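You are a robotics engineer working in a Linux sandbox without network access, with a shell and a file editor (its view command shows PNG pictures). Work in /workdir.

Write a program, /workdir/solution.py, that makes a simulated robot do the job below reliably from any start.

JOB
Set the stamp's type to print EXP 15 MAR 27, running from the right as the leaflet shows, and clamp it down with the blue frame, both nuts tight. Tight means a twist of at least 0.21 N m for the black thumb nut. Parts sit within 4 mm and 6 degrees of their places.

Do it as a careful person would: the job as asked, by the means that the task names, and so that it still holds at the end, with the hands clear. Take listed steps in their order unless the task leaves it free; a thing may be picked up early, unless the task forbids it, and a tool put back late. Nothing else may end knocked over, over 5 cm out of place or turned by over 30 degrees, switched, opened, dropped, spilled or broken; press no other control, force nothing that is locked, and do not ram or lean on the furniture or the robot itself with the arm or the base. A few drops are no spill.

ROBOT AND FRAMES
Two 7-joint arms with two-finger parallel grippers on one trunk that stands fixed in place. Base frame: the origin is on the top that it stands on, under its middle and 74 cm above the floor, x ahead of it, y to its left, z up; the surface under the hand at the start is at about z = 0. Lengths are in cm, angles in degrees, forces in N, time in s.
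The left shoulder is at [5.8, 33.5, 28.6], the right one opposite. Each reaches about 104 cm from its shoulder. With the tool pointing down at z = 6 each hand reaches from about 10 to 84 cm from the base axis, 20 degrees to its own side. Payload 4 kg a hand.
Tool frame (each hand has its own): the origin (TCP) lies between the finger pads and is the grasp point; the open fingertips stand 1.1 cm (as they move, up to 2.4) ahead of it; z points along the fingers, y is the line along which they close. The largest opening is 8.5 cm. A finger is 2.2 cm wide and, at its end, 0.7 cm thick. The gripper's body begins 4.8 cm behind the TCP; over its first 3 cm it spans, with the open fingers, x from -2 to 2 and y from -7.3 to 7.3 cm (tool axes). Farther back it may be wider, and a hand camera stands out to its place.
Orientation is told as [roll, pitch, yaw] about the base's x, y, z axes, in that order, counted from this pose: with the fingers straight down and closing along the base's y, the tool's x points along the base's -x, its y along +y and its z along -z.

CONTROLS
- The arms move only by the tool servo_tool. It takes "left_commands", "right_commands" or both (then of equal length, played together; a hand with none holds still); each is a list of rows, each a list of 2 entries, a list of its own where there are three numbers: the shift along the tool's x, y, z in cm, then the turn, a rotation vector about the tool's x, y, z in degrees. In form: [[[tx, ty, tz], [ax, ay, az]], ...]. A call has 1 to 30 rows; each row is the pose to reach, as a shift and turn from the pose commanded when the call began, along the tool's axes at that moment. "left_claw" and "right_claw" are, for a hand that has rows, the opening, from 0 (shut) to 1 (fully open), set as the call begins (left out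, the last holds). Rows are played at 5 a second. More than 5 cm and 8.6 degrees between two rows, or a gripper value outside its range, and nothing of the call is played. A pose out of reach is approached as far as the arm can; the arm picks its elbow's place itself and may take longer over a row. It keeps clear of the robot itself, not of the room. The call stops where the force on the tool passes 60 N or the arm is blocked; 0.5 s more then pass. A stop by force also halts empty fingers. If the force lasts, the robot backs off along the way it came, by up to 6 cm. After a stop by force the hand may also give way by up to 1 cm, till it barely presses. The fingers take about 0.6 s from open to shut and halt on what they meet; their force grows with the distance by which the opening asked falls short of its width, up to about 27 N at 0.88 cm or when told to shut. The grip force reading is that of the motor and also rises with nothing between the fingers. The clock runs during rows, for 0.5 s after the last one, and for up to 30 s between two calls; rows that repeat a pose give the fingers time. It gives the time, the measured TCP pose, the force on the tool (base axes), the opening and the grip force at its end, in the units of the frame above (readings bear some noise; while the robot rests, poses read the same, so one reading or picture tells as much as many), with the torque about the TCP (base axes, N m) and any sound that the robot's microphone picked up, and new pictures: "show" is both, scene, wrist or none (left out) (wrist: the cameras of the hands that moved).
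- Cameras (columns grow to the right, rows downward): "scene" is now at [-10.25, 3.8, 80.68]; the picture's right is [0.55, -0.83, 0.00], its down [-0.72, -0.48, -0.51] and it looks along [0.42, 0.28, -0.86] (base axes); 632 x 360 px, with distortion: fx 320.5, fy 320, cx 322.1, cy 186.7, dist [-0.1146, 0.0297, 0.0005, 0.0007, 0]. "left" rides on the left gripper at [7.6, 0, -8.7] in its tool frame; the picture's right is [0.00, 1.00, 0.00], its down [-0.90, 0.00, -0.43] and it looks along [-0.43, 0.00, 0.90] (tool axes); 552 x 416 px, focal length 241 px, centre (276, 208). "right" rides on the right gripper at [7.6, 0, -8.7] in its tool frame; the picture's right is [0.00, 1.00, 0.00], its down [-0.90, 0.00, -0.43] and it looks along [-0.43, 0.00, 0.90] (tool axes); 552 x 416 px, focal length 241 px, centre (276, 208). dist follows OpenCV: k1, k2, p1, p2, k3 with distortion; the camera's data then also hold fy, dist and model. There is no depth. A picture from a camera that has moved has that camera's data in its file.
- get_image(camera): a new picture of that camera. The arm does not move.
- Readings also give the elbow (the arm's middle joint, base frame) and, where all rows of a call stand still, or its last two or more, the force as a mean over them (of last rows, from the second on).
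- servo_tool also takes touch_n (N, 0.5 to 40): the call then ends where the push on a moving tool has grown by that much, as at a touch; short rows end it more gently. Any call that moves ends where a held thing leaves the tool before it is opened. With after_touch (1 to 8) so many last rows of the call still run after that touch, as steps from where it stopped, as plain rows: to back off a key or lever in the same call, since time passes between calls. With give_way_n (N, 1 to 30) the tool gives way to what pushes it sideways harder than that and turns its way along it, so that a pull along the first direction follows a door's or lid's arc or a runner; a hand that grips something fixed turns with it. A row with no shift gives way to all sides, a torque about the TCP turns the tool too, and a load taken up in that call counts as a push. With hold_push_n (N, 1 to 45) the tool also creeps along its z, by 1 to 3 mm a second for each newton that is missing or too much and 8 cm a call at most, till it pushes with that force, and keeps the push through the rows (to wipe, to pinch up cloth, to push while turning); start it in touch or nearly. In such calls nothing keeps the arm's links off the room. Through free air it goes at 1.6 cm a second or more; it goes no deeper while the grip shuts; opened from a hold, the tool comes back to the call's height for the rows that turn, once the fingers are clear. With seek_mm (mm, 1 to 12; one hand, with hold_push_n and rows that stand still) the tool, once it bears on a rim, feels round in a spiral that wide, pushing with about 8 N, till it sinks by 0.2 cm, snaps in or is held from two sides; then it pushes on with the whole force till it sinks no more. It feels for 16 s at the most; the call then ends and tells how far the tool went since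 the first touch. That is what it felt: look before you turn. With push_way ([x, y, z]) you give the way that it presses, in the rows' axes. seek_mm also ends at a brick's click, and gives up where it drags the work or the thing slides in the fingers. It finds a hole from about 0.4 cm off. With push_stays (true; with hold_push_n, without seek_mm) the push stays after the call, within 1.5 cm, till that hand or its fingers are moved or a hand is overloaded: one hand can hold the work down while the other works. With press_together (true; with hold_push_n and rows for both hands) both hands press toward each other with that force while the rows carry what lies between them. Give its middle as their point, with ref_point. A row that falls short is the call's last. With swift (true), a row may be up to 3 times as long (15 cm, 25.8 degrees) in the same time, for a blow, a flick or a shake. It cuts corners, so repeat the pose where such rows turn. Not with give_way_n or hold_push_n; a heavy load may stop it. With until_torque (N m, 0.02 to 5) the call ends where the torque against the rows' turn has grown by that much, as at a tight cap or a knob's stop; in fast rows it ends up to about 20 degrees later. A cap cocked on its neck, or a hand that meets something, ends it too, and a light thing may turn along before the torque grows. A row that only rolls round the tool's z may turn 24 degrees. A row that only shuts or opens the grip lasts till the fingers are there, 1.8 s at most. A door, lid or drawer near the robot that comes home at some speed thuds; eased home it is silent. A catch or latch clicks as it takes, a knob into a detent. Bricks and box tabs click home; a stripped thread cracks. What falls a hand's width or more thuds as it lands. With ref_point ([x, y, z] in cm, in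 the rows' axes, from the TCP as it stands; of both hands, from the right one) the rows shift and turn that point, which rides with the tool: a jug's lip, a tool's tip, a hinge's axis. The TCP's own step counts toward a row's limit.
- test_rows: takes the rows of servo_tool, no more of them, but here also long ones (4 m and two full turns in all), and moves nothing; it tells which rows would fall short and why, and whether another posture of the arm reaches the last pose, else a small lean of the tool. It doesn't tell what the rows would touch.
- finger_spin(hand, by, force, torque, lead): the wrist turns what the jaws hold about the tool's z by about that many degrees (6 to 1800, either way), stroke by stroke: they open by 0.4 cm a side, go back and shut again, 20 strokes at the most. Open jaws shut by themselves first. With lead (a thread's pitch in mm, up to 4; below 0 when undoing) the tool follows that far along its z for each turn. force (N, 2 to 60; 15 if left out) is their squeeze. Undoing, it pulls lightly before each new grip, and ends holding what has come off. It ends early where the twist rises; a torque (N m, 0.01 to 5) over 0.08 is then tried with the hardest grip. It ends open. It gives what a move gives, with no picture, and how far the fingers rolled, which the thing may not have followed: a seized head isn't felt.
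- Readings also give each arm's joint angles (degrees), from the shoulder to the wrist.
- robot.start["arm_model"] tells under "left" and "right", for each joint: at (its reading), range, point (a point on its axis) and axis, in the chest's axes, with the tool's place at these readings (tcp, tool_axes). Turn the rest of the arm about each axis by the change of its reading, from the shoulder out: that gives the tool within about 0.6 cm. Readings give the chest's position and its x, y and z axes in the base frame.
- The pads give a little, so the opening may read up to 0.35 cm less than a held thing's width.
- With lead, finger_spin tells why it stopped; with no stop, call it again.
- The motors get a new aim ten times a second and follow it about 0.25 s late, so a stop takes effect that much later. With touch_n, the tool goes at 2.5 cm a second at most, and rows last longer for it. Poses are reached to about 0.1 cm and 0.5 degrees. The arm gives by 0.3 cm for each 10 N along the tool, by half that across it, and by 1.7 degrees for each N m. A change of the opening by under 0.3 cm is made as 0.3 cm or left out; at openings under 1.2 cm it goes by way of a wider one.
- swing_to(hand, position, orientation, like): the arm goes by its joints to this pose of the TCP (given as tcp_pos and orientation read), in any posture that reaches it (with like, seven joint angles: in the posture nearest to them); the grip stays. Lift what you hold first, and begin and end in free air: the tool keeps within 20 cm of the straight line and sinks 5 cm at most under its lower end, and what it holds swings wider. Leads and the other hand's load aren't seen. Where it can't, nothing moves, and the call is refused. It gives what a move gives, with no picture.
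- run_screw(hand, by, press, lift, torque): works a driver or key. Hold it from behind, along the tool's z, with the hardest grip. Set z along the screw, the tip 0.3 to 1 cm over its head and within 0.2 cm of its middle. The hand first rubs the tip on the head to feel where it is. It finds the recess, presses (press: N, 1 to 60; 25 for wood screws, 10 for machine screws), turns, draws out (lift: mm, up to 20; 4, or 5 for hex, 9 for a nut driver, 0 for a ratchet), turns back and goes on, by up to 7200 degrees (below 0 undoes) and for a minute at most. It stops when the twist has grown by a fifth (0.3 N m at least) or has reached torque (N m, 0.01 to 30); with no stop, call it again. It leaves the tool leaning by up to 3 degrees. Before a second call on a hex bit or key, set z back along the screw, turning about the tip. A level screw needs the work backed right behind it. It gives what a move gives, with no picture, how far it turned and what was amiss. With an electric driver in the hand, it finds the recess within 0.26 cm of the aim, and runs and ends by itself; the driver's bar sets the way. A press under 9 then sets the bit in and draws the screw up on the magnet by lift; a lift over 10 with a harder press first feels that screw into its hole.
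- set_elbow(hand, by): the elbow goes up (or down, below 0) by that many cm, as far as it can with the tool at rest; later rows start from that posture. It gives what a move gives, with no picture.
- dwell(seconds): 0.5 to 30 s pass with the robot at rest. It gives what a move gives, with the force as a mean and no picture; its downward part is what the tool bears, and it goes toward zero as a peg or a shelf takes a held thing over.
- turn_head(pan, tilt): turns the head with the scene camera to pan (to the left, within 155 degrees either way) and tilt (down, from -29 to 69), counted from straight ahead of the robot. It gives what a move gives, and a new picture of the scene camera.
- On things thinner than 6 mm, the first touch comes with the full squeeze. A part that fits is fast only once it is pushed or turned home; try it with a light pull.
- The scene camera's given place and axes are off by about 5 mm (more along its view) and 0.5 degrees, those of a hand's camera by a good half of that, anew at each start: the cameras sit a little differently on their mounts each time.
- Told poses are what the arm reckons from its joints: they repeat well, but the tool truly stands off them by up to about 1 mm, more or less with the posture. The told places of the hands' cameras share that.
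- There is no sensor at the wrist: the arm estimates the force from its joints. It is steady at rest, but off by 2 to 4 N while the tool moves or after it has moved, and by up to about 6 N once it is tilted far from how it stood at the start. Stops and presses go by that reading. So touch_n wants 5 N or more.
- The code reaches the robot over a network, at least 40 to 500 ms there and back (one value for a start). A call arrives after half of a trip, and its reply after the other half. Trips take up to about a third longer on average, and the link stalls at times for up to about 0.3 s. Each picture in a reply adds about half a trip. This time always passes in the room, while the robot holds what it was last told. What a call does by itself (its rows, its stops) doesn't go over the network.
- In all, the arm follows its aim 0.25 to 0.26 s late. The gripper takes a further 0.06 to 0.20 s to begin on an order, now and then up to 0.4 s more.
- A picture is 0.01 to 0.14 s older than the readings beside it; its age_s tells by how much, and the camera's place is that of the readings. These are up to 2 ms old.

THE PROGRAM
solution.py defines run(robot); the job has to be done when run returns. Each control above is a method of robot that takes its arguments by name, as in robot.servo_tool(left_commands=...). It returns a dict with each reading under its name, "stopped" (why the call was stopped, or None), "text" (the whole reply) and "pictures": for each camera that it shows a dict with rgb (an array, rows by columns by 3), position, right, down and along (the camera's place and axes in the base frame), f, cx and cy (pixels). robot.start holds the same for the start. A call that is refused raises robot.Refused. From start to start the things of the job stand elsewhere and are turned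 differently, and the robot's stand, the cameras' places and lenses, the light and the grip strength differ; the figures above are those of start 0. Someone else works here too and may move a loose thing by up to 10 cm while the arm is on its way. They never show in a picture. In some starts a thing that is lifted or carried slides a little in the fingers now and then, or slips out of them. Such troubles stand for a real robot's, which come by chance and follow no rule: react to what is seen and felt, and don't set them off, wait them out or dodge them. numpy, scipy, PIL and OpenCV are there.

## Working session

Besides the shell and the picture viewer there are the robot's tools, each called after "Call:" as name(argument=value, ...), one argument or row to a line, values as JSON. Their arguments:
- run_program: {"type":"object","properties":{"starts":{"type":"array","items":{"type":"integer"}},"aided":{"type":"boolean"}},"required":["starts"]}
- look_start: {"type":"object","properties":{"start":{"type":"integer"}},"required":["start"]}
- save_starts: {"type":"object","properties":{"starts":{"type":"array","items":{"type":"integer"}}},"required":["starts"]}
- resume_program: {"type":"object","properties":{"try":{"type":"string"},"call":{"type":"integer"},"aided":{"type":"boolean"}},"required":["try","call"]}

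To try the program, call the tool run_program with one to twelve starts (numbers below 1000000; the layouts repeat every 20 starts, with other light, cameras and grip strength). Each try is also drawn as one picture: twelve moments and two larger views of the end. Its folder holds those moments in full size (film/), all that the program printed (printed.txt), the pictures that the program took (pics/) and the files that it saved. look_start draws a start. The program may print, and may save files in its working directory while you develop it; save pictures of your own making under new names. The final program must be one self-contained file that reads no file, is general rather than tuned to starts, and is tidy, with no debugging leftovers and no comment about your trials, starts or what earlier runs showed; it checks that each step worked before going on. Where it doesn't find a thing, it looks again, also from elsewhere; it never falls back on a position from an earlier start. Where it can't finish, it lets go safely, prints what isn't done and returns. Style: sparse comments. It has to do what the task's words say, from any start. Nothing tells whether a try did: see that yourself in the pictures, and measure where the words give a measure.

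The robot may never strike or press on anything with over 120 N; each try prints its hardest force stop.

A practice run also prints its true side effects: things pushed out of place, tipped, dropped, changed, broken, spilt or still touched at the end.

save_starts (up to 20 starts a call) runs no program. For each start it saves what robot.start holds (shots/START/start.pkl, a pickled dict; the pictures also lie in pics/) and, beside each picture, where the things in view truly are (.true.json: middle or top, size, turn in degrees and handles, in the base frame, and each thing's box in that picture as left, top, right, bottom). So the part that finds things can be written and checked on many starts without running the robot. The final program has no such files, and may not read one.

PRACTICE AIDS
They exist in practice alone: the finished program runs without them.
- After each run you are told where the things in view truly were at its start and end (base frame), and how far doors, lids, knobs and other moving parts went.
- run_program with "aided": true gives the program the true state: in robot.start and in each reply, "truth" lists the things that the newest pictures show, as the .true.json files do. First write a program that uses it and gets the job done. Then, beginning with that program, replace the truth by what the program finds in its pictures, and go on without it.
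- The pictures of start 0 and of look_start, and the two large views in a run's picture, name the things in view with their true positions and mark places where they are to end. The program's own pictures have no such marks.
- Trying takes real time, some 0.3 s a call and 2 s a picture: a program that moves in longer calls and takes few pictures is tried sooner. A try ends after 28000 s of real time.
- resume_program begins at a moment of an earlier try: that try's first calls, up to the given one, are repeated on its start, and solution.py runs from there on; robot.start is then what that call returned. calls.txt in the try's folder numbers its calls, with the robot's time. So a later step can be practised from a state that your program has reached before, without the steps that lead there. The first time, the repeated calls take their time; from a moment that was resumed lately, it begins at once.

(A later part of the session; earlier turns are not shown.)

```bash
cd /workdir/dev; cat > a_core.py <<'E'
"""Sets the date stamp's type, clamps it with the blue frame and tightens both nuts.

Lengths are in cm, angles in degrees; poses are 4 x 4 matrices in the base frame.
"""
import cv2
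import numpy as np
from scipy.ndimage import gaussian_filter1d
from scipy.optimize import least_squares
from scipy.spatial.transform import Rotation


class Failed(Exception):
    """A step can't be done."""


# ---------------------------------------------------------------- geometry

def wrap(angle):
    return (angle + 180.0) % 360.0 - 180.0


def turn(x=0.0, y=0.0, z=0.0):
    T = np.eye(4)
    T[:3, :3] = cv2.Rodrigues(np.radians([x, y, z]))[0]
    return T


def shift(x=0.0, y=0.0, z=0.0):
    T = np.eye(4)
    T[:3, 3] = x, y, z
    return T


def inv(T):
    return np.linalg.inv(T)


def apply(T, points):
    return np.asarray(points, float) @ T[:3, :3].T + T[:3, 3]


def rotvec(T):
    return Rotation.from_matrix(T[:3, :3]).as_rotvec(degrees=True)


def bearing(v):
    return np.degrees(np.arctan2(v[1], v[0]))


def gap(A, B):
    return np.linalg.norm(A[:3, 3] - B[:3, 3])


def raised(T, height):
    return shift(z=height) @ T


# ---------------------------------------------------------------- arms

DOWN = turn(x=180)
UPPER_ARM, FOREARM, WRIST_TO_TCP = 42.08, 31.43, 30.95
NEAREST, FARTHEST = 25.2, 72.0
ROW_TIME = 0.2


def tip_length(opening):
    """How far the fingertips stand ahead of the TCP."""
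    return np.sqrt(5.72 ** 2 - (opening / 2 - 0.54) ** 2) - 3.3


def lean_and_heading(T):
    axis = np.cross([0, 0, -1.0], T[:3, 2])
    size = np.linalg.norm(axis)
    lean = axis / max(size, 1e-9) * np.degrees(np.arctan2(size, -T[2, 2]))
    return lean, bearing((turn(*-lean) @ T)[:3, 0])


class Hand:
    def __init__(self, robot, name):
        self.robot, self.name = robot, name
        self.side = 1 if name == 'left' else -1
        axis = robot.start['arm_model'][name]['point'][0]
        self.shoulder = np.add(robot.start['chest position'], [axis[0], axis[1], 0])
        self.mount = None
        self.parked = False
        self.read(robot.start)
        self.aim = self.pose

    def read(self, reply):
        angles = reply[self.name + '_orientation']
        self.pose = shift(*reply[self.name + '_tcp_pos'])
        self.pose[:3, :3] = Rotation.from_euler('xyz', angles, degrees=True).as_matrix() @ np.diag([-1, 1, -1])
        self.opening = reply[self.name + '_opening']
        self.force = np.array(reply[self.name + '_contact_force'])
        self.stopped = reply['stopped']
        return reply

    def reach(self, T):
        return T[:3, 3] - WRIST_TO_TCP * T[:3, 2] - self.shoulder

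    def posture(self, T):
        """Joint angles for this tool pose with the elbow straight up."""
        w = self.reach(T)
        d, a, b = np.linalg.norm(w), UPPER_ARM, FOREARM
        bend = 180 - np.degrees(np.arccos(np.clip((a * a + b * b - d * d) / (2 * a * b), -1, 1)))
        lift = np.degrees(np.arccos(w[2] / d) - np.arccos(np.clip((a * a + d * d - b * b) / (2 * a * d), -1, 1)))
        W = inv(turn(z=bearing(w)) @ turn(y=lift + bend)) @ T
        twist, pitch = bearing(W[:2, 2]), np.degrees(np.arccos(np.clip(W[2, 2], -1, 1)))
        roll = wrap(bearing([-W[2, 0], W[2, 1]]) - 180)
        return [-self.side * bearing(w), lift, 0.0, bend, self.side * twist, pitch, self.side * roll]

    def strain(self, T):
        """A cost that grows toward the arm's limits; infinite beyond them."""
        d, q = np.linalg.norm(self.reach(T)), self.posture(T)
        if not NEAREST <= d <= FARTHEST or abs(q[6]) > 160 or not 8 < q[5] < 112 or abs(q[4]) > 110:
            return np.inf
        return max(0, d - 69.5) + max(0, 27 - d) + abs(q[6]) / 60

    def between(self, A, B, fractions):
        """Poses on the way from A to B that keep the wrist within its ranges."""
        (lean_a, head_a), (lean_b, head_b) = lean_and_heading(A), lean_and_heading(B)
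        az_a, az_b = bearing(self.reach(A)), bearing(self.reach(B))
        sweep = wrap(head_b - az_b) - wrap(head_a - az_a) + az_b - az_a
        if abs(wrap(sweep)) < 30:
            sweep = wrap(sweep)
        nearest = min(NEAREST + 0.5, np.linalg.norm(self.reach(A)), np.linalg.norm(self.reach(B)))
        poses = []
        for s in fractions:
            T = shift(*(A[:3, 3] * (1 - s) + B[:3, 3] * s))
            T = T @ turn(*(lean_a * (1 - s) + lean_b * s)) @ turn(z=head_a + sweep * s) @ DOWN
            w = self.reach(T)
            if np.linalg.norm(w) < nearest:
                T[:2, 3] += w[:2] * (np.sqrt(nearest ** 2 - w[2] ** 2) / np.linalg.norm(w[:2]) - 1)
            poses.append(T)
        return poses

    def path(self, A, B, speed, eased):
        probe = self.between(A, B, np.linspace(0, 1, 9))
        steps = [inv(P) @ Q for P, Q in zip(probe, probe[1:])]
        rows = 8 * max(max(np.linalg.norm(S[:3, 3]) / (speed * ROW_TIME), np.linalg.norm(rotvec(S)) / 7.5)
                       for S in steps)
        count = int(np.ceil(rows * (1.3 if eased else 1.0) + 1e-6))
        s = np.arange(1, count + 1) / count
        return self.between(A, B, s - 0.045 * np.sin(2 * np.pi * s) if eased else s)

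    def rows(self, poses):
        steps = [inv(self.aim) @ T for T in poses]
        return [[S[:3, 3].tolist(), rotvec(S).tolist()] for S in steps]

    def play(self, poses, opening=None, **options):
        """Plays the poses as rows; tells whether they ran to the end."""
        self.parked = False
        if opening is not None:
            options[self.name + '_claw'] = float(np.clip(opening / 8.5, 0, 1))
        for k in range(0, len(poses), 22):
            part = poses[k:k + 22]
            self.read(self.robot.servo_tool(**{self.name + '_commands': self.rows(part)}, **options))
            if self.stopped:
                self.aim = self.pose
                return False
            self.aim = part[-1]
        return True

    def move(self, *goals, speed=20.0, hold=1, **options):
        poses = []
        for A, B in zip((self.aim,) + goals, goals):
            poses += self.path(A, B, speed, eased=speed > 5)
        return self.play(poses + [goals[-1]] * hold, **options) and gap(self.pose, goals[-1]) < 0.6

    def grip(self, opening):
        return self.play([self.aim] * 2, opening)

    def trim(self, goal, within=0.04):
        """Takes out what the arm stands off the goal, sideways first of all."""
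        for _ in range(3):
            error = goal[:3, 3] - self.pose[:3, 3]
            if np.abs(error * [1, 1, 0.5]).max() < within and np.linalg.norm(rotvec(inv(self.pose) @ goal)) < 0.25:
                break
            if not self.play([self.aim @ inv(self.pose) @ goal] * 2):
                return False
        self.aim = goal
        return gap(self.pose, goal) < 0.3

    def feel(self, goal, force=6.0, speed=1.0):
        """Creeps toward the goal; tells whether something was met on the way."""
        return not self.play(self.path(self.aim, goal, speed, eased=False), touch_n=force)

    def can_follow(self, goals):
        poses = [T for A, B in zip([self.aim] + goals, goals) for T in self.between(A, B, [0.34, 0.67, 1.0])]
        reply = self.robot.test_rows(**{self.name + '_commands': self.rows(poses)})
        return 'would fall short' not in reply['text']

    def swing(self, T):
        angles = Rotation.from_matrix(T[:3, :3] @ np.diag([-1, 1, -1])).as_euler('xyz', degrees=True)
        try:
            self.read(self.robot.swing_to(hand=self.name, position=T[:3, 3].tolist(), orientation=angles.tolist(),
                                          like=[float(q) for q in self.posture(T)]))
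        except self.robot.Refused:
            return False
        self.parked = False
        self.aim = self.pose
        return not self.stopped and gap(self.pose, T) < 1.0

    def park(self):
        """Folds the arm up over its own base, clear of the work and the other arm."""
        if self.parked:
            return
        high = raised(self.aim, max(0, 20 - self.aim[2, 3]))
        if high[0, 3] > 40:
            high = raised(high, max(0, 36 - high[2, 3]))
            self.move(high)
            high = shift(x=40 - high[0, 3]) @ high
        if gap(high, self.aim) > 0.1:
            self.move(high)
        rest = shift(*self.shoulder) @ turn(z=-10) @ shift(32, 0, 33) @ DOWN @ turn(y=30)
        self.parked = self.swing(rest) or self.move(rest)
E
cat > dbg.py <<'E'


class _Log:
    def __init__(self, robot):
        self._r = robot; self.n = 0; self.seen = {}; self.last = robot.start; self.k = 0
    def __getattr__(self, name):
        f = getattr(self._r, name)
        if name in ('start', 'Refused'): return f
        def call(**kw):
            self.n += 1
            try:
                o = f(**kw)
            except self._r.Refused as e:
                print('#%d %s REFUSED %s' % (self.n, name, e)); raise
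            h = kw.get('hand') or ('left' if 'left_commands' in kw else 'right' if 'right_commands' in kw else None)
            if name == 'test_rows':
                if 'short' in o['text'] or not self.k: print('#%d test %s' % (self.n, o['text'][:300]))
                self.k = 1
            elif h:
                extra = ' '.join('%s=%s' % (k, np.round(v, 2)) for k, v in kw.items() if k.endswith('claw') or k in ('touch_n', 'by', 'torque'))
                print('#%d %.0fs %s %s %s %s F%s o%.2f J%s E%s %s %s %s' % (self.n, o['clock'], name[:5], h[0], o[h + '_tcp_pos'], o[h + '_orientation'], o[h + '_contact_force'], o[h + '_opening'],
                      [round(q) for q in o[h + '_joint angles']], [round(q) for q in o[h + '_elbow']], extra, (o['stopped'] or '')[:90],
                      [l for l in o['text'].split('\n') if not l.startswith(('left_', 'right_', 'clock', 'chest', 'head', 'stopped'))] or ''))
            else:
                print('#%d %s %s' % (self.n, name, kw))
            if 'truth' in o: self.last = o
            return o
        return call
E
cat > c_aided.py <<'E'


LINE=[('expiry',3.3),('blank',1.3),('one',1.3),('five',1.3),('march',3.3),('two',1.3),('seven',1.3)]
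def run(robot):
    robot=_Log(robot)
    hands=[Hand(robot,n) for n in('left','right')]
    known={}
    def upd(o):
        for t in o.get('truth',[]):
            k=t['name']
            if 'nut' in k:
                c=[n for n in('nut0','nut1') if n in known]
                c.sort(key=lambda n:np.linalg.norm(np.subtract(known[n]['centre'],t['centre'])))
                k=c[0] if c and (len(c)==2 or np.linalg.norm(np.subtract(known[c[0]]['centre'],t['centre']))<3) else 'nut%d'%len(c)
                if held[0] and held[0].startswith('nut') and t['centre'][2]>5.3: k=held[0]
            if k in known and k!=held[0] and np.linalg.norm(np.subtract(known[k]['centre'],t['centre']))>.25:
                print('EVENT moved',k,known[k]['centre'],known[k]['yaw'],'->',t['centre'],t['yaw'],t['tilt'])
            known[k]=t
    held=[None]
    def T(k): t=known[k]; return shift(t['centre'][0],t['centre'][1],t['foot_top_z'][0])@turn(z=t['yaw'])
    def look(h): upd(robot.get_image(camera=h.name))
    upd(robot.start)
    for h in hands: h.park()
    upd(robot.turn_head(pan=0,tilt=66))
    cur=[None]
    def transfer(k,grips,targets,opening,width,press):
        banned=set()
        for attempt in range(8):
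            if k not in known:
                h=hands[1]; hands[0].park(); h.swing(shift(*T('type tray')[:2,3],22)@turn(z=90)@DOWN@turn(y=20)); look(h); cur[0]=h
            if known[k]['tilt']>20: print('EVENT toppled',known[k]); return
            A=T(k); opts=[]
            for h in hands:
                for i,(G,c) in enumerate(grips):
                    for j,B in enumerate(targets()):
                        if (h.name,i,j) in banned: continue
                        s=c+3*(h is not cur[0])+max(h.strain(A@G),h.strain(raised(A@G,6)))+max(h.strain(B@G),h.strain(raised(B@G,5)))
                        opts.append((s,h.name,i,j))
            s,hn,i,j=min(opts); G=grips[i][0]; h=hands[hn=='right']; print('PLAN',k,round(s,1),hn,'lean',grips[i][1])
            if not np.isfinite(s): print('EVENT noplan'); return
            hands[hn!='right'].park(); cur[0]=h
            up=6.0-A[2,3]
            if h.parked: h.swing(raised(A@G,14))
            h.move(raised(h.aim,max(0,10.5-h.aim[2,3])),raised(A@G,up),raised(A@G,3.4),opening=opening)
            look(h)
            if gap(T(k),A)>.5: continue
            B=targets()[j]
            if not h.can_follow([A@G,raised(A@G,up),raised(B@G,6-B[2,3]),B@G]): banned.add((hn,i,j)); print('EVENT banned'); continue
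            h.move(raised(A@G,.5),speed=8); h.trim(raised(A@G,.5)); h.feel(A@G,speed=1.5); h.grip(0); held[0]=k
            look(h)
            def rel(w):
                t=known[k]; print('REL',w,k,np.round(np.array(t['centre'])-h.pose[:3,3],2),'tool',np.round(apply(inv(h.pose),t['centre']),2),'yaw',round(wrap(t['yaw']-bearing(h.pose[:3,0])),1),'tilt',t['tilt'])
            rel('grip')
            ok=h.move(raised(A@G,up),raised(B@G,6-B[2,3]),speed=15)
            look(h)
            if not ok or h.opening<width-.4:
                print('EVENT slip at',h.pose[:3,3],'from',(A@G)[:3,3],known[k]); held[0]=None; upd(robot.get_image(camera='scene')); print('EVENT lies',known[k]); continue
            rel('hover')
            B=targets()[j]
            press(h,B,G); h.grip(width+1.4); held[0]=None
            h.move(raised(h.aim,4.5)); held[0]=k; look(h); held[0]=None; print('PLACED',k,known[k]['centre'],known[k]['yaw'],known[k]['tilt'],np.round(B[:3,3],2))
            return h
    edge=6.7
    for n,w in LINE:
        grips=[]
        for a in range(-24,25,3):
            c,s=np.cos(np.radians(a)),np.sin(np.radians(a))
            x=min(0,w/2-.15-1.1*c-1.45*max(0,-s/c))
            for flip in (0,180):
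                grips.append((shift(x,0,1.45+1.1*abs(s))@turn(y=-a)@turn(z=flip)@DOWN@shift(z=-tip_length(1.6)),abs(a)))
        g=.15 if n=='seven' else .3
        def press(h,B,G):
            h.move(raised(B@G,1.5),speed=8); h.trim(raised(B@G,1.5)); h.feel(raised(B@G,.05),force=8)
            h.feel(B@shift(g,0,0)@inv(B)@h.aim)
        transfer(n+' type',grips,lambda:[T('type holder')@shift(edge-w/2-g,0,1.4)],4.4,1.6,press); edge-=w
    def flat(z,o,heads):
        return [(shift(0,0,z)@turn(z=f)@turn(y=-a)@DOWN@shift(z=-tip_length(o)),abs(a)) for a in range(-24,25,3) for f in heads]
    def press(h,B,G): h.move(raised(B@G,2.5),speed=8); h.trim(raised(B@G,2.5)); h.feel(raised(B@G,.6),force=8)
    transfer('clamp frame',flat(-.3,4,(0,180)),lambda:[T('type holder')@shift(z=2.6)@turn(z=f) for f in(0,180)],5.8,4,press)
    for k,x in (('nut0',10),('nut1',-10)):
        def press(h,B,G): h.move(raised(B@G,1.4),speed=8); h.trim(raised(B@G,1.4)); h.feel(raised(B@G,.05))
        h=transfer(k,flat(.3,2.8,range(0,360,45)),lambda:[T('type holder')@shift(x,0,3.7)@turn(z=f) for f in range(0,360,45)],4.2,2.8,press)
    for h in hands: h.park()
    upd(robot.get_image(camera='scene'))
E
cat a_core.py dbg.py c_aided.py > ../solution.py
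```

```text
(no output)
```

Call:
run_program(
  starts=[15],
  aided=true,
)

```text
start 15: the program crashed; ended at 62 s after 30 calls; force stops 0; side effects: none; picture: runs/008_start15/film.png
truly, at the start (base frame, cm): type holder middle [21.7, -3.0, 2.4], turned -172.0 degrees; expiry type middle [27.8, 31.3, 2.0], turned -90.0 degrees; blank type middle [16.2, 31.3, 1.8], turned -90.0 degrees; one type middle [22.0, 28.9, 2.0], turned -90.0 degrees; five type middle [16.2, 36.8, 2.0], turned -90.0 degrees; march type middle [27.8, 24.9, 2.0], turned -90.0 degrees; two type middle [22.0, 24.1, 2.0], turned -90.0 degrees; seven type middle [22.0, 38.5, 2.0], turned -90.0 degrees; clamp frame middle [23.1, -16.1, 2.1], turned 2.0 degrees; black thumb nut middle [18.8, -22.9, 1.3], turned -178.0 degrees; black thumb nut middle [27.8, -22.7, 1.3], turned -178.0 degrees; date stamp leaflet middle [52.0, 0.8, 13.3], turned -94.0 degrees; april type middle [27.8, 37.7, 2.0], turned -90.0 degrees; four type middle [22.0, 33.7, 2.0], turned -90.0 degrees; type tray middle [22.0, 31.3, 0.6], turned -90.0 degrees; clamp tray middle [23.2, -18.6, 0.9], turned -88.0 degrees
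truly, at the end (base frame, cm): type holder middle [21.7, -3.0, 2.4], turned -172.0 degrees; expiry type middle [16.8, -3.7, 2.8], turned -172.0 degrees; blank type middle [16.2, 31.3, 1.8], turned -90.0 degrees; one type middle [22.0, 28.9, 2.0], turned -90.0 degrees; five type middle [16.2, 36.8, 2.0], turned -90.0 degrees; march type middle [27.8, 24.9, 2.0], turned -90.0 degrees; two type middle [22.0, 24.1, 2.0], turned -90.0 degrees; clamp frame middle [23.1, -16.1, 2.1], turned 2.0 degrees; black thumb nut middle [18.8, -22.9, 1.3], turned -178.0 degrees; eight type middle [16.2, 25.8, 2.0], turned -90.0 degrees; type tray middle [22.0, 31.3, 0.6], turned -90.0 degrees; four type middle [22.0, 33.7, 2.0], turned -90.0 degrees; april type middle [27.8, 37.7, 2.0], turned -90.0 degrees; date stamp leaflet middle [52.0, 0.8, 13.3], turned -94.0 degrees
14, 131, -17, 23, -45] E[10, -13, 66] right_claw=0.35  ["right joints allow a turn about the tool's z of: [170.0, -310.0]"]
#24 54s servo r [16.72, -3.66, 10.16] [0.2, 0.3, -171.9] F[1.1, 0.8, 0.7] o3.04 J[85, 21, 19, 128, -12, 32, -49] E[8, -18, 68]   ["right joints allow a turn about the tool's z of: [170.0, -310.0]"]
#25 get_image {'camera': 'right'}
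PLACED expiry type [16.8, -3.7, 2.8] -172.0 0 [17.   -3.66  1.4 ]
PLAN blank type 1.1 right lean 0
#26 58s servo r [16.24, 26.62, 10.03] [-0.1, 0.3, -102.2] F[1.3, -0.3, 0.1] o4.44 J[80, 50, 0, 67, 0, 62, -2] E[12, -1, 55] right_claw=0.52  ["right hand out of reach, approached as far as the arm can: row 14 (row 14: the arm would meet the robot's body; short by 1.8 cm and 4.0 degrees)", "right joints allow a turn about the tool's z of: [0.0, -10.0]"]
#27 get_image {'camera': 'right'}
#29 61s servo r [16.27, 26.61, 7.12] [-0.1, 0.3, -102.3] F[1.2, -1.0, 2.0] o4.44 J[80, 52, 0, 68, 0, 59, -2] E[12, 0, 54]   ["right joints allow a turn about the tool's z of: [0.0, -10.0]"]
#30 servo_tool REFUSED row 1 steps farther than a row can; nothing moved
Traceback (most recent call last):
  File "solution.py", line 319, in run
    transfer(n+' type',grips,lambda:[T('type holder')@shift(edge-w/2-g,0,1.4)],4.4,1.6,press); edge-=w
    ~~~~~~~~^^^^^^^^^^^^^^^^^^^^^^^^^^^^^^^^^^^^^^^^^^^^^^^^^^^^^^^^^^^^^^^^^^^^^^^^^^^^^^^^^
  File "solution.py", line 293, in transfer
    h.move(raised(A@G,.5),speed=8); h.trim(raised(A@G,.5)); h.feel(A@G,speed=1.5); h.grip(0); held[0]=k
                                    ~~~~~~^^^^^^^^^^^^^^^^
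  File "solution.py", line 179, in trim
    if not self.play([self.aim @ inv(self.pose) @ goal] * 2):
           ~~~~~~~~~^^^^^^^^^^^^^^^^^^^^^^^^^^^^^^^^^^^^^^^^
  File "solution.py", line 157, in play
    self.read(self.robot.servo_tool(**{self.name + '_commands': self.rows(part)}, **options))
              ~~~~~~~~~~~~~~~~~~~~~^^^^^^^^^^^^^^^^^^^^^^^^^^^^^^^^^^^^^^^^^^^^^^^^^^^^^^^^^
  File "solution.py", line 228, in call
    o = f(**kw)
Refused: row 1 steps farther than a row can; nothing moved
```

```bash
cd /workdir; ls; ls dev runs; cat dev/a_core.py
```

```text
dev
pics
runs
shots
solution.py
start0
t2.py
tr.py
dev:
a_core.py
base.py
c_aided.py
dbg.py
e1.py
e2.py
e3.py
e4.py
e5.py
fit0.py
g1.pkl
g1.py
g2.py
g3.py
mont.py
vis.py
w1.py

runs:
002_start4
003_start0
004_start8
005_start8
006_start8
007_start8
008_start15
"""Sets the date stamp's type, clamps it with the blue frame and tightens both nuts.

Lengths are in cm, angles in degrees; poses are 4 x 4 matrices in the base frame.
"""
import cv2
import numpy as np
from scipy.ndimage import gaussian_filter1d
from scipy.optimize import least_squares
from scipy.spatial.transform import Rotation


class Failed(Exception):
    """A step can't be done."""


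# ---------------------------------------------------------------- geometry

def wrap(angle):
    return (angle + 180.0) % 360.0 - 180.0


def turn(x=0.0, y=0.0, z=0.0):
    T = np.eye(4)
    T[:3, :3] = cv2.Rodrigues(np.radians([x, y, z]))[0]
    return T


def shift(x=0.0, y=0.0, z=0.0):
    T = np.eye(4)
    T[:3, 3] = x, y, z
    return T


def inv(T):
    return np.linalg.inv(T)


def apply(T, points):
    return np.asarray(points, float) @ T[:3, :3].T + T[:3, 3]


def rotvec(T):
    return Rotation.from_matrix(T[:3, :3]).as_rotvec(degrees=True)


def bearing(v):
    return np.degrees(np.arctan2(v[1], v[0]))


def gap(A, B):
    return np.linalg.norm(A[:3, 3] - B[:3, 3])


def raised(T, height):
    return shift(z=height) @ T


# ---------------------------------------------------------------- arms

DOWN = turn(x=180)
UPPER_ARM, FOREARM, WRIST_TO_TCP = 42.08, 31.43, 30.95
NEAREST, FARTHEST = 25.2, 72.0
ROW_TIME = 0.2


def tip_length(opening):
    """How far the fingertips stand ahead of the TCP."""
    return np.sqrt(5.72 ** 2 - (opening / 2 - 0.54) ** 2) - 3.3


def lean_and_heading(T):
    axis = np.cross([0, 0, -1.0], T[:3, 2])
    size = np.linalg.norm(axis)
    lean = axis / max(size, 1e-9) * np.degrees(np.arctan2(size, -T[2, 2]))
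    return lean, bearing((turn(*-lean) @ T)[:3, 0])


class Hand:
    def __init__(self, robot, name):
        self.robot, self.name = robot, name
        self.side = 1 if name == 'left' else -1
        axis = robot.start['arm_model'][name]['point'][0]
        self.shoulder = np.add(robot.start['chest position'], [axis[0], axis[1], 0])
        self.mount = None
        self.parked = False
        self.read(robot.start)
        self.aim = self.pose

    def read(self, reply):
        angles = reply[self.name + '_orientation']
        self.pose = shift(*reply[self.name + '_tcp_pos'])
        self.pose[:3, :3] = Rotation.from_euler('xyz', angles, degrees=True).as_matrix() @ np.diag([-1, 1, -1])
        self.opening = reply[self.name + '_opening']
        self.force = np.array(reply[self.name + '_contact_force'])
        self.stopped = reply['stopped']
        return reply

    def reach(self, T):
        return T[:3, 3] - WRIST_TO_TCP * T[:3, 2] - self.shoulder

    def posture(self, T):
        """Joint angles for this tool pose with the elbow straight up."""
        w = self.reach(T)
        d, a, b = np.linalg.norm(w), UPPER_ARM, FOREARM
        bend = 180 - np.degrees(np.arccos(np.clip((a * a + b * b - d * d) / (2 * a * b), -1, 1)))
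        lift = np.degrees(np.arccos(w[2] / d) - np.arccos(np.clip((a * a + d * d - b * b) / (2 * a * d), -1, 1)))
        W = inv(turn(z=bearing(w)) @ turn(y=lift + bend)) @ T
        twist, pitch = bearing(W[:2, 2]), np.degrees(np.arccos(np.clip(W[2, 2], -1, 1)))
        roll = wrap(bearing([-W[2, 0], W[2, 1]]) - 180)
        return [-self.side * bearing(w), lift, 0.0, bend, self.side * twist, pitch, self.side * roll]

    def strain(self, T):
        """A cost that grows toward the arm's limits; infinite beyond them."""
        d, q = np.linalg.norm(self.reach(T)), self.posture(T)
        if not NEAREST <= d <= FARTHEST or abs(q[6]) > 160 or not 8 < q[5] < 112 or abs(q[4]) > 110:
            return np.inf
        return max(0, d - 69.5) + max(0, 27 - d) + abs(q[6]) / 60

    def between(self, A, B, fractions):
        """Poses on the way from A to B that keep the wrist within its ranges."""
        (lean_a, head_a), (lean_b, head_b) = lean_and_heading(A), lean_and_heading(B)
        az_a, az_b = bearing(self.reach(A)), bearing(self.reach(B))
        sweep = wrap(head_b - az_b) - wrap(head_a - az_a) + az_b - az_a
        if abs(wrap(sweep)) < 30:
            sweep = wrap(sweep)
        nearest = min(NEAREST + 0.5, np.linalg.norm(self.reach(A)), np.linalg.norm(self.reach(B)))
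        poses = []
        for s in fractions:
            T = shift(*(A[:3, 3] * (1 - s) + B[:3, 3] * s))
            T = T @ turn(*(lean_a * (1 - s) + lean_b * s)) @ turn(z=head_a + sweep * s) @ DOWN
            w = self.reach(T)
            if np.linalg.norm(w) < nearest:
                T[:2, 3] += w[:2] * (np.sqrt(nearest ** 2 - w[2] ** 2) / np.linalg.norm(w[:2]) - 1)
            poses.append(T)
        return poses

    def path(self, A, B, speed, eased):
        probe = self.between(A, B, np.linspace(0, 1, 9))
        steps = [inv(P) @ Q for P, Q in zip(probe, probe[1:])]
        rows = 8 * max(max(np.linalg.norm(S[:3, 3]) / (speed * ROW_TIME), np.linalg.norm(rotvec(S)) / 7.5)
                       for S in steps)
        count = int(np.ceil(rows * (1.3 if eased else 1.0) + 1e-6))
        s = np.arange(1, count + 1) / count
        return self.between(A, B, s - 0.045 * np.sin(2 * np.pi * s) if eased else s)

    def rows(self, poses):
        steps = [inv(self.aim) @ T for T in poses]
        return [[S[:3, 3].tolist(), rotvec(S).tolist()] for S in steps]

    def play(self, poses, opening=None, **options):
        """Plays the poses as rows; tells whether they ran to the end."""
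        self.parked = False
        if opening is not None:
            options[self.name + '_claw'] = float(np.clip(opening / 8.5, 0, 1))
        for k in range(0, len(poses), 22):
            part = poses[k:k + 22]
            self.read(self.robot.servo_tool(**{self.name + '_commands': self.rows(part)}, **options))
            if self.stopped:
                self.aim = self.pose
                return False
            self.aim = part[-1]
        return True

    def move(self, *goals, speed=20.0, hold=1, **options):
        poses = []
        for A, B in zip((self.aim,) + goals, goals):
            poses += self.path(A, B, speed, eased=speed > 5)
        return self.play(poses + [goals[-1]] * hold, **options) and gap(self.pose, goals[-1]) < 0.6

    def grip(self, opening):
        return self.play([self.aim] * 2, opening)

    def trim(self, goal, within=0.04):
        """Takes out what the arm stands off the goal, sideways first of all."""
        for _ in range(3):
            error = goal[:3, 3] - self.pose[:3, 3]
            if np.abs(error * [1, 1, 0.5]).max() < within and np.linalg.norm(rotvec(inv(self.pose) @ goal)) < 0.25:
                break
            if not self.play([self.aim @ inv(self.pose) @ goal] * 2):
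                return False
        self.aim = goal
        return gap(self.pose, goal) < 0.3

    def feel(self, goal, force=6.0, speed=1.0):
        """Creeps toward the goal; tells whether something was met on the way."""
        return not self.play(self.path(self.aim, goal, speed, eased=False), touch_n=force)

    def can_follow(self, goals):
        poses = [T for A, B in zip([self.aim] + goals, goals) for T in self.between(A, B, [0.34, 0.67, 1.0])]
        reply = self.robot.test_rows(**{self.name + '_commands': self.rows(poses)})
        return 'would fall short' not in reply['text']

    def swing(self, T):
        angles = Rotation.from_matrix(T[:3, :3] @ np.diag([-1, 1, -1])).as_euler('xyz', degrees=True)
        try:
            self.read(self.robot.swing_to(hand=self.name, position=T[:3, 3].tolist(), orientation=angles.tolist(),
                                          like=[float(q) for q in self.posture(T)]))
        except self.robot.Refused:
            return False
        self.parked = False
        self.aim = self.pose
        return not self.stopped and gap(self.pose, T) < 1.0

    def park(self):
        """Folds the arm up over its own base, clear of the work and the other arm."""
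        if self.parked:
            return
        high = raised(self.aim, max(0, 20 - self.aim[2, 3]))
        if high[0, 3] > 40:
            high = raised(high, max(0, 36 - high[2, 3]))
            self.move(high)
            high = shift(x=40 - high[0, 3]) @ high
        if gap(high, self.aim) > 0.1:
            self.move(high)
        rest = shift(*self.shoulder) @ turn(z=-10) @ shift(32, 0, 33) @ DOWN @ turn(y=30)
        self.parked = self.swing(rest) or self.move(rest)
```

```bash
cd /workdir; cat dev/dbg.py; cat dev/c_aided.py; cat tr.py; cat dev/vis.py dev/mont.py
```

```text
class _Log:
    def __init__(self, robot):
        self._r = robot; self.n = 0; self.seen = {}; self.last = robot.start; self.k = 0
    def __getattr__(self, name):
        f = getattr(self._r, name)
        if name in ('start', 'Refused'): return f
        def call(**kw):
            self.n += 1
            try:
                o = f(**kw)
            except self._r.Refused as e:
                print('#%d %s REFUSED %s' % (self.n, name, e)); raise
            h = kw.get('hand') or ('left' if 'left_commands' in kw else 'right' if 'right_commands' in kw else None)
            if name == 'test_rows':
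                if 'short' in o['text'] or not self.k: print('#%d test %s' % (self.n, o['text'][:300]))
                self.k = 1
            elif h:
                extra = ' '.join('%s=%s' % (k, np.round(v, 2)) for k, v in kw.items() if k.endswith('claw') or k in ('touch_n', 'by', 'torque'))
                print('#%d %.0fs %s %s %s %s F%s o%.2f J%s E%s %s %s %s' % (self.n, o['clock'], name[:5], h[0], o[h + '_tcp_pos'], o[h + '_orientation'], o[h + '_contact_force'], o[h + '_opening'],
                      [round(q) for q in o[h + '_joint angles']], [round(q) for q in o[h + '_elbow']], extra, (o['stopped'] or '')[:90],
                      [l for l in o['text'].split('\n') if not l.startswith(('left_', 'right_', 'clock', 'chest', 'head', 'stopped'))] or ''))
            else:
                print('#%d %s %s' % (self.n, name, kw))
            if 'truth' in o: self.last = o
            return o
        return call


LINE=[('expiry',3.3),('blank',1.3),('one',1.3),('five',1.3),('march',3.3),('two',1.3),('seven',1.3)]
def run(robot):
    robot=_Log(robot)
    hands=[Hand(robot,n) for n in('left','right')]
    known={}
    def upd(o):
        for t in o.get('truth',[]):
            k=t['name']
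            if 'nut' in k:
                c=[n for n in('nut0','nut1') if n in known]
                c.sort(key=lambda n:np.linalg.norm(np.subtract(known[n]['centre'],t['centre'])))
                k=c[0] if c and (len(c)==2 or np.linalg.norm(np.subtract(known[c[0]]['centre'],t['centre']))<3) else 'nut%d'%len(c)
                if held[0] and held[0].startswith('nut') and t['centre'][2]>5.3: k=held[0]
            if k in known and k!=held[0] and np.linalg.norm(np.subtract(known[k]['centre'],t['centre']))>.25:
                print('EVENT moved',k,known[k]['centre'],known[k]['yaw'],'->',t['centre'],t['yaw'],t['tilt'])
            known[k]=t
    held=[None]
    def T(k): t=known[k]; return shift(t['centre'][0],t['centre'][1],t['foot_top_z'][0])@turn(z=t['yaw'])
    def look(h): upd(robot.get_image(camera=h.name))
    upd(robot.start)
    for h in hands: h.park()
    upd(robot.turn_head(pan=0,tilt=66))
    cur=[None]
    def transfer(k,grips,targets,opening,width,press):
        banned=set()
        for attempt in range(8):
            if k not in known:
                h=hands[1]; hands[0].park(); h.swing(shift(*T('type tray')[:2,3],22)@turn(z=90)@DOWN@turn(y=20)); look(h); cur[0]=h
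            if known[k]['tilt']>20: print('EVENT toppled',known[k]); return
            A=T(k); opts=[]
            for h in hands:
                for i,(G,c) in enumerate(grips):
                    for j,B in enumerate(targets()):
                        if (h.name,i,j) in banned: continue
                        s=c+3*(h is not cur[0])+max(h.strain(A@G),h.strain(raised(A@G,6)))+max(h.strain(B@G),h.strain(raised(B@G,5)))
                        opts.append((s,h.name,i,j))
            s,hn,i,j=min(opts); G=grips[i][0]; h=hands[hn=='right']; print('PLAN',k,round(s,1),hn,'lean',grips[i][1])
            if not np.isfinite(s): print('EVENT noplan'); return
            hands[hn!='right'].park(); cur[0]=h
            up=6.0-A[2,3]
            if h.parked: h.swing(raised(A@G,14))
            h.move(raised(h.aim,max(0,10.5-h.aim[2,3])),raised(A@G,up),raised(A@G,3.4),opening=opening)
            look(h)
            if gap(T(k),A)>.5: continue
            B=targets()[j]
            if not h.can_follow([A@G,raised(A@G,up),raised(B@G,6-B[2,3]),B@G]): banned.add((hn,i,j)); print('EVENT banned'); continue
            h.move(raised(A@G,.5),speed=8); h.trim(raised(A@G,.5)); h.feel(A@G,speed=1.5); h.grip(0); held[0]=k
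            look(h)
            def rel(w):
                t=known[k]; print('REL',w,k,np.round(np.array(t['centre'])-h.pose[:3,3],2),'tool',np.round(apply(inv(h.pose),t['centre']),2),'yaw',round(wrap(t['yaw']-bearing(h.pose[:3,0])),1),'tilt',t['tilt'])
            rel('grip')
            ok=h.move(raised(A@G,up),raised(B@G,6-B[2,3]),speed=15)
            look(h)
            if not ok or h.opening<width-.4:
                print('EVENT slip at',h.pose[:3,3],'from',(A@G)[:3,3],known[k]); held[0]=None; upd(robot.get_image(camera='scene')); print('EVENT lies',known[k]); continue
            rel('hover')
            B=targets()[j]
            press(h,B,G); h.grip(width+1.4); held[0]=None
            h.move(raised(h.aim,4.5)); held[0]=k; look(h); held[0]=None; print('PLACED',k,known[k]['centre'],known[k]['yaw'],known[k]['tilt'],np.round(B[:3,3],2))
            return h
    edge=6.7
    for n,w in LINE:
        grips=[]
        for a in range(-24,25,3):
            c,s=np.cos(np.radians(a)),np.sin(np.radians(a))
            x=min(0,w/2-.15-1.1*c-1.45*max(0,-s/c))
            for flip in (0,180):
                grips.append((shift(x,0,1.45+1.1*abs(s))@turn(y=-a)@turn(z=flip)@DOWN@shift(z=-tip_length(1.6)),abs(a)))
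        g=.15 if n=='seven' else .3
        def press(h,B,G):
            h.move(raised(B@G,1.5),speed=8); h.trim(raised(B@G,1.5)); h.feel(raised(B@G,.05),force=8)
            h.feel(B@shift(g,0,0)@inv(B)@h.aim)
        transfer(n+' type',grips,lambda:[T('type holder')@shift(edge-w/2-g,0,1.4)],4.4,1.6,press); edge-=w
    def flat(z,o,heads):
        return [(shift(0,0,z)@turn(z=f)@turn(y=-a)@DOWN@shift(z=-tip_length(o)),abs(a)) for a in range(-24,25,3) for f in heads]
    def press(h,B,G): h.move(raised(B@G,2.5),speed=8); h.trim(raised(B@G,2.5)); h.feel(raised(B@G,.6),force=8)
    transfer('clamp frame',flat(-.3,4,(0,180)),lambda:[T('type holder')@shift(z=2.6)@turn(z=f) for f in(0,180)],5.8,4,press)
    for k,x in (('nut0',10),('nut1',-10)):
        def press(h,B,G): h.move(raised(B@G,1.4),speed=8); h.trim(raised(B@G,1.4)); h.feel(raised(B@G,.05))
        h=transfer(k,flat(.3,2.8,range(0,360,45)),lambda:[T('type holder')@shift(x,0,3.7)@turn(z=f) for f in range(0,360,45)],4.2,2.8,press)
    for h in hands: h.park()
    upd(robot.get_image(camera='scene'))
import json,pickle,glob
def truth(s):
    T={}
    for c in ('scene','left','right'):
        for t in json.load(open(f'shots/{s}/pics/000_{c}.true.json'))['things']:
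            T[(t['name'],tuple(t['centre']))]=t
    return list(T.values())
if __name__=='__main__':
  for s in range(20):
    T=truth(s)
    st=pickle.load(open(f'shots/{s}/start.pkl','rb'))
    print(s, 'L',st['left_tcp_pos'],'R',st['right_tcp_pos'],'chest',st['chest position'], st['pictures']['left']['f'],st['pictures']['right']['f'],st['pictures']['left']['rgb'].shape, st['arm_model']['left']['point'][0])
    print('   '+'; '.join(f"{t['name']} {t['centre'][:2]} {t['yaw']}" for t in sorted(T,key=lambda t:t['name']) if not t['name'].endswith('type')))
import numpy as np, json, cv2
from PIL import Image
def load(f):
    f=f.replace('.png','')
    d=json.load(open(f+'.json'))
    for k in ('position','right','down','along','dist'):
        if k in d: d[k]=np.array(d[k],float)
    d['rgb']=np.array(Image.open(f+'.png').convert('RGB'))
    return d
def proj(p,X):
    Q=(np.asarray(X)-p['position'])@np.array([p['right'],p['down'],p['along']]).T
    return np.stack([p['cx']+p['f']*Q[...,0]/Q[...,2],p['cy']+p['f']*Q[...,1]/Q[...,2]],-1)
def rect(p,c,yaw,z,w,h,s=60):
    a=np.radians(yaw);u=np.array([np.cos(a),np.sin(a),0]);v=np.array([-np.sin(a),np.cos(a),0])
    xs=(np.arange(int(w*s))+.5)/s-w/2; ys=h/2-(np.arange(int(h*s))+.5)/s
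    X=np.array([c[0],c[1],z])+xs[None,:,None]*u+ys[:,None,None]*v
    uv=(proj(p,X)-.5).astype(np.float32)
    im=cv2.remap(p['rgb'],uv[...,0],uv[...,1],cv2.INTER_CUBIC)
    for x in range(-int(w/2),int(w/2)+1):
        for y in range(-int(h/2),int(h/2)+1):
            cv2.circle(im,(int((x+w/2)*s),int((h/2-y)*s)),2 if x and y else 3,(255,255,0),-1)
    return im
import sys
from PIL import Image, ImageDraw
def mont(files,out,cols=2,sc=1.0,crop=None):
    ims=[Image.open(f).convert('RGB') for f in files]
    if crop: ims=[i.crop(crop) for i in ims]
    ims=[i.resize((int(i.width*sc),int(i.height*sc)),Image.LANCZOS) for i in ims]
    w=max(i.width for i in ims);h=max(i.height for i in ims)
    W=Image.new('RGB',(w*cols,h*((len(ims)+cols-1)//cols)))
    for k,i in enumerate(ims):
        ImageDraw.Draw(i).text((3,3),files[k].split('/')[-1],fill=(255,255,0))
        W.paste(i,((k%cols)*w,(k//cols)*h))
    W.save(out)
if __name__=='__main__':
    mont(sys.argv[4:],sys.argv[1],int(sys.argv[2]),float(sys.argv[3]))
```

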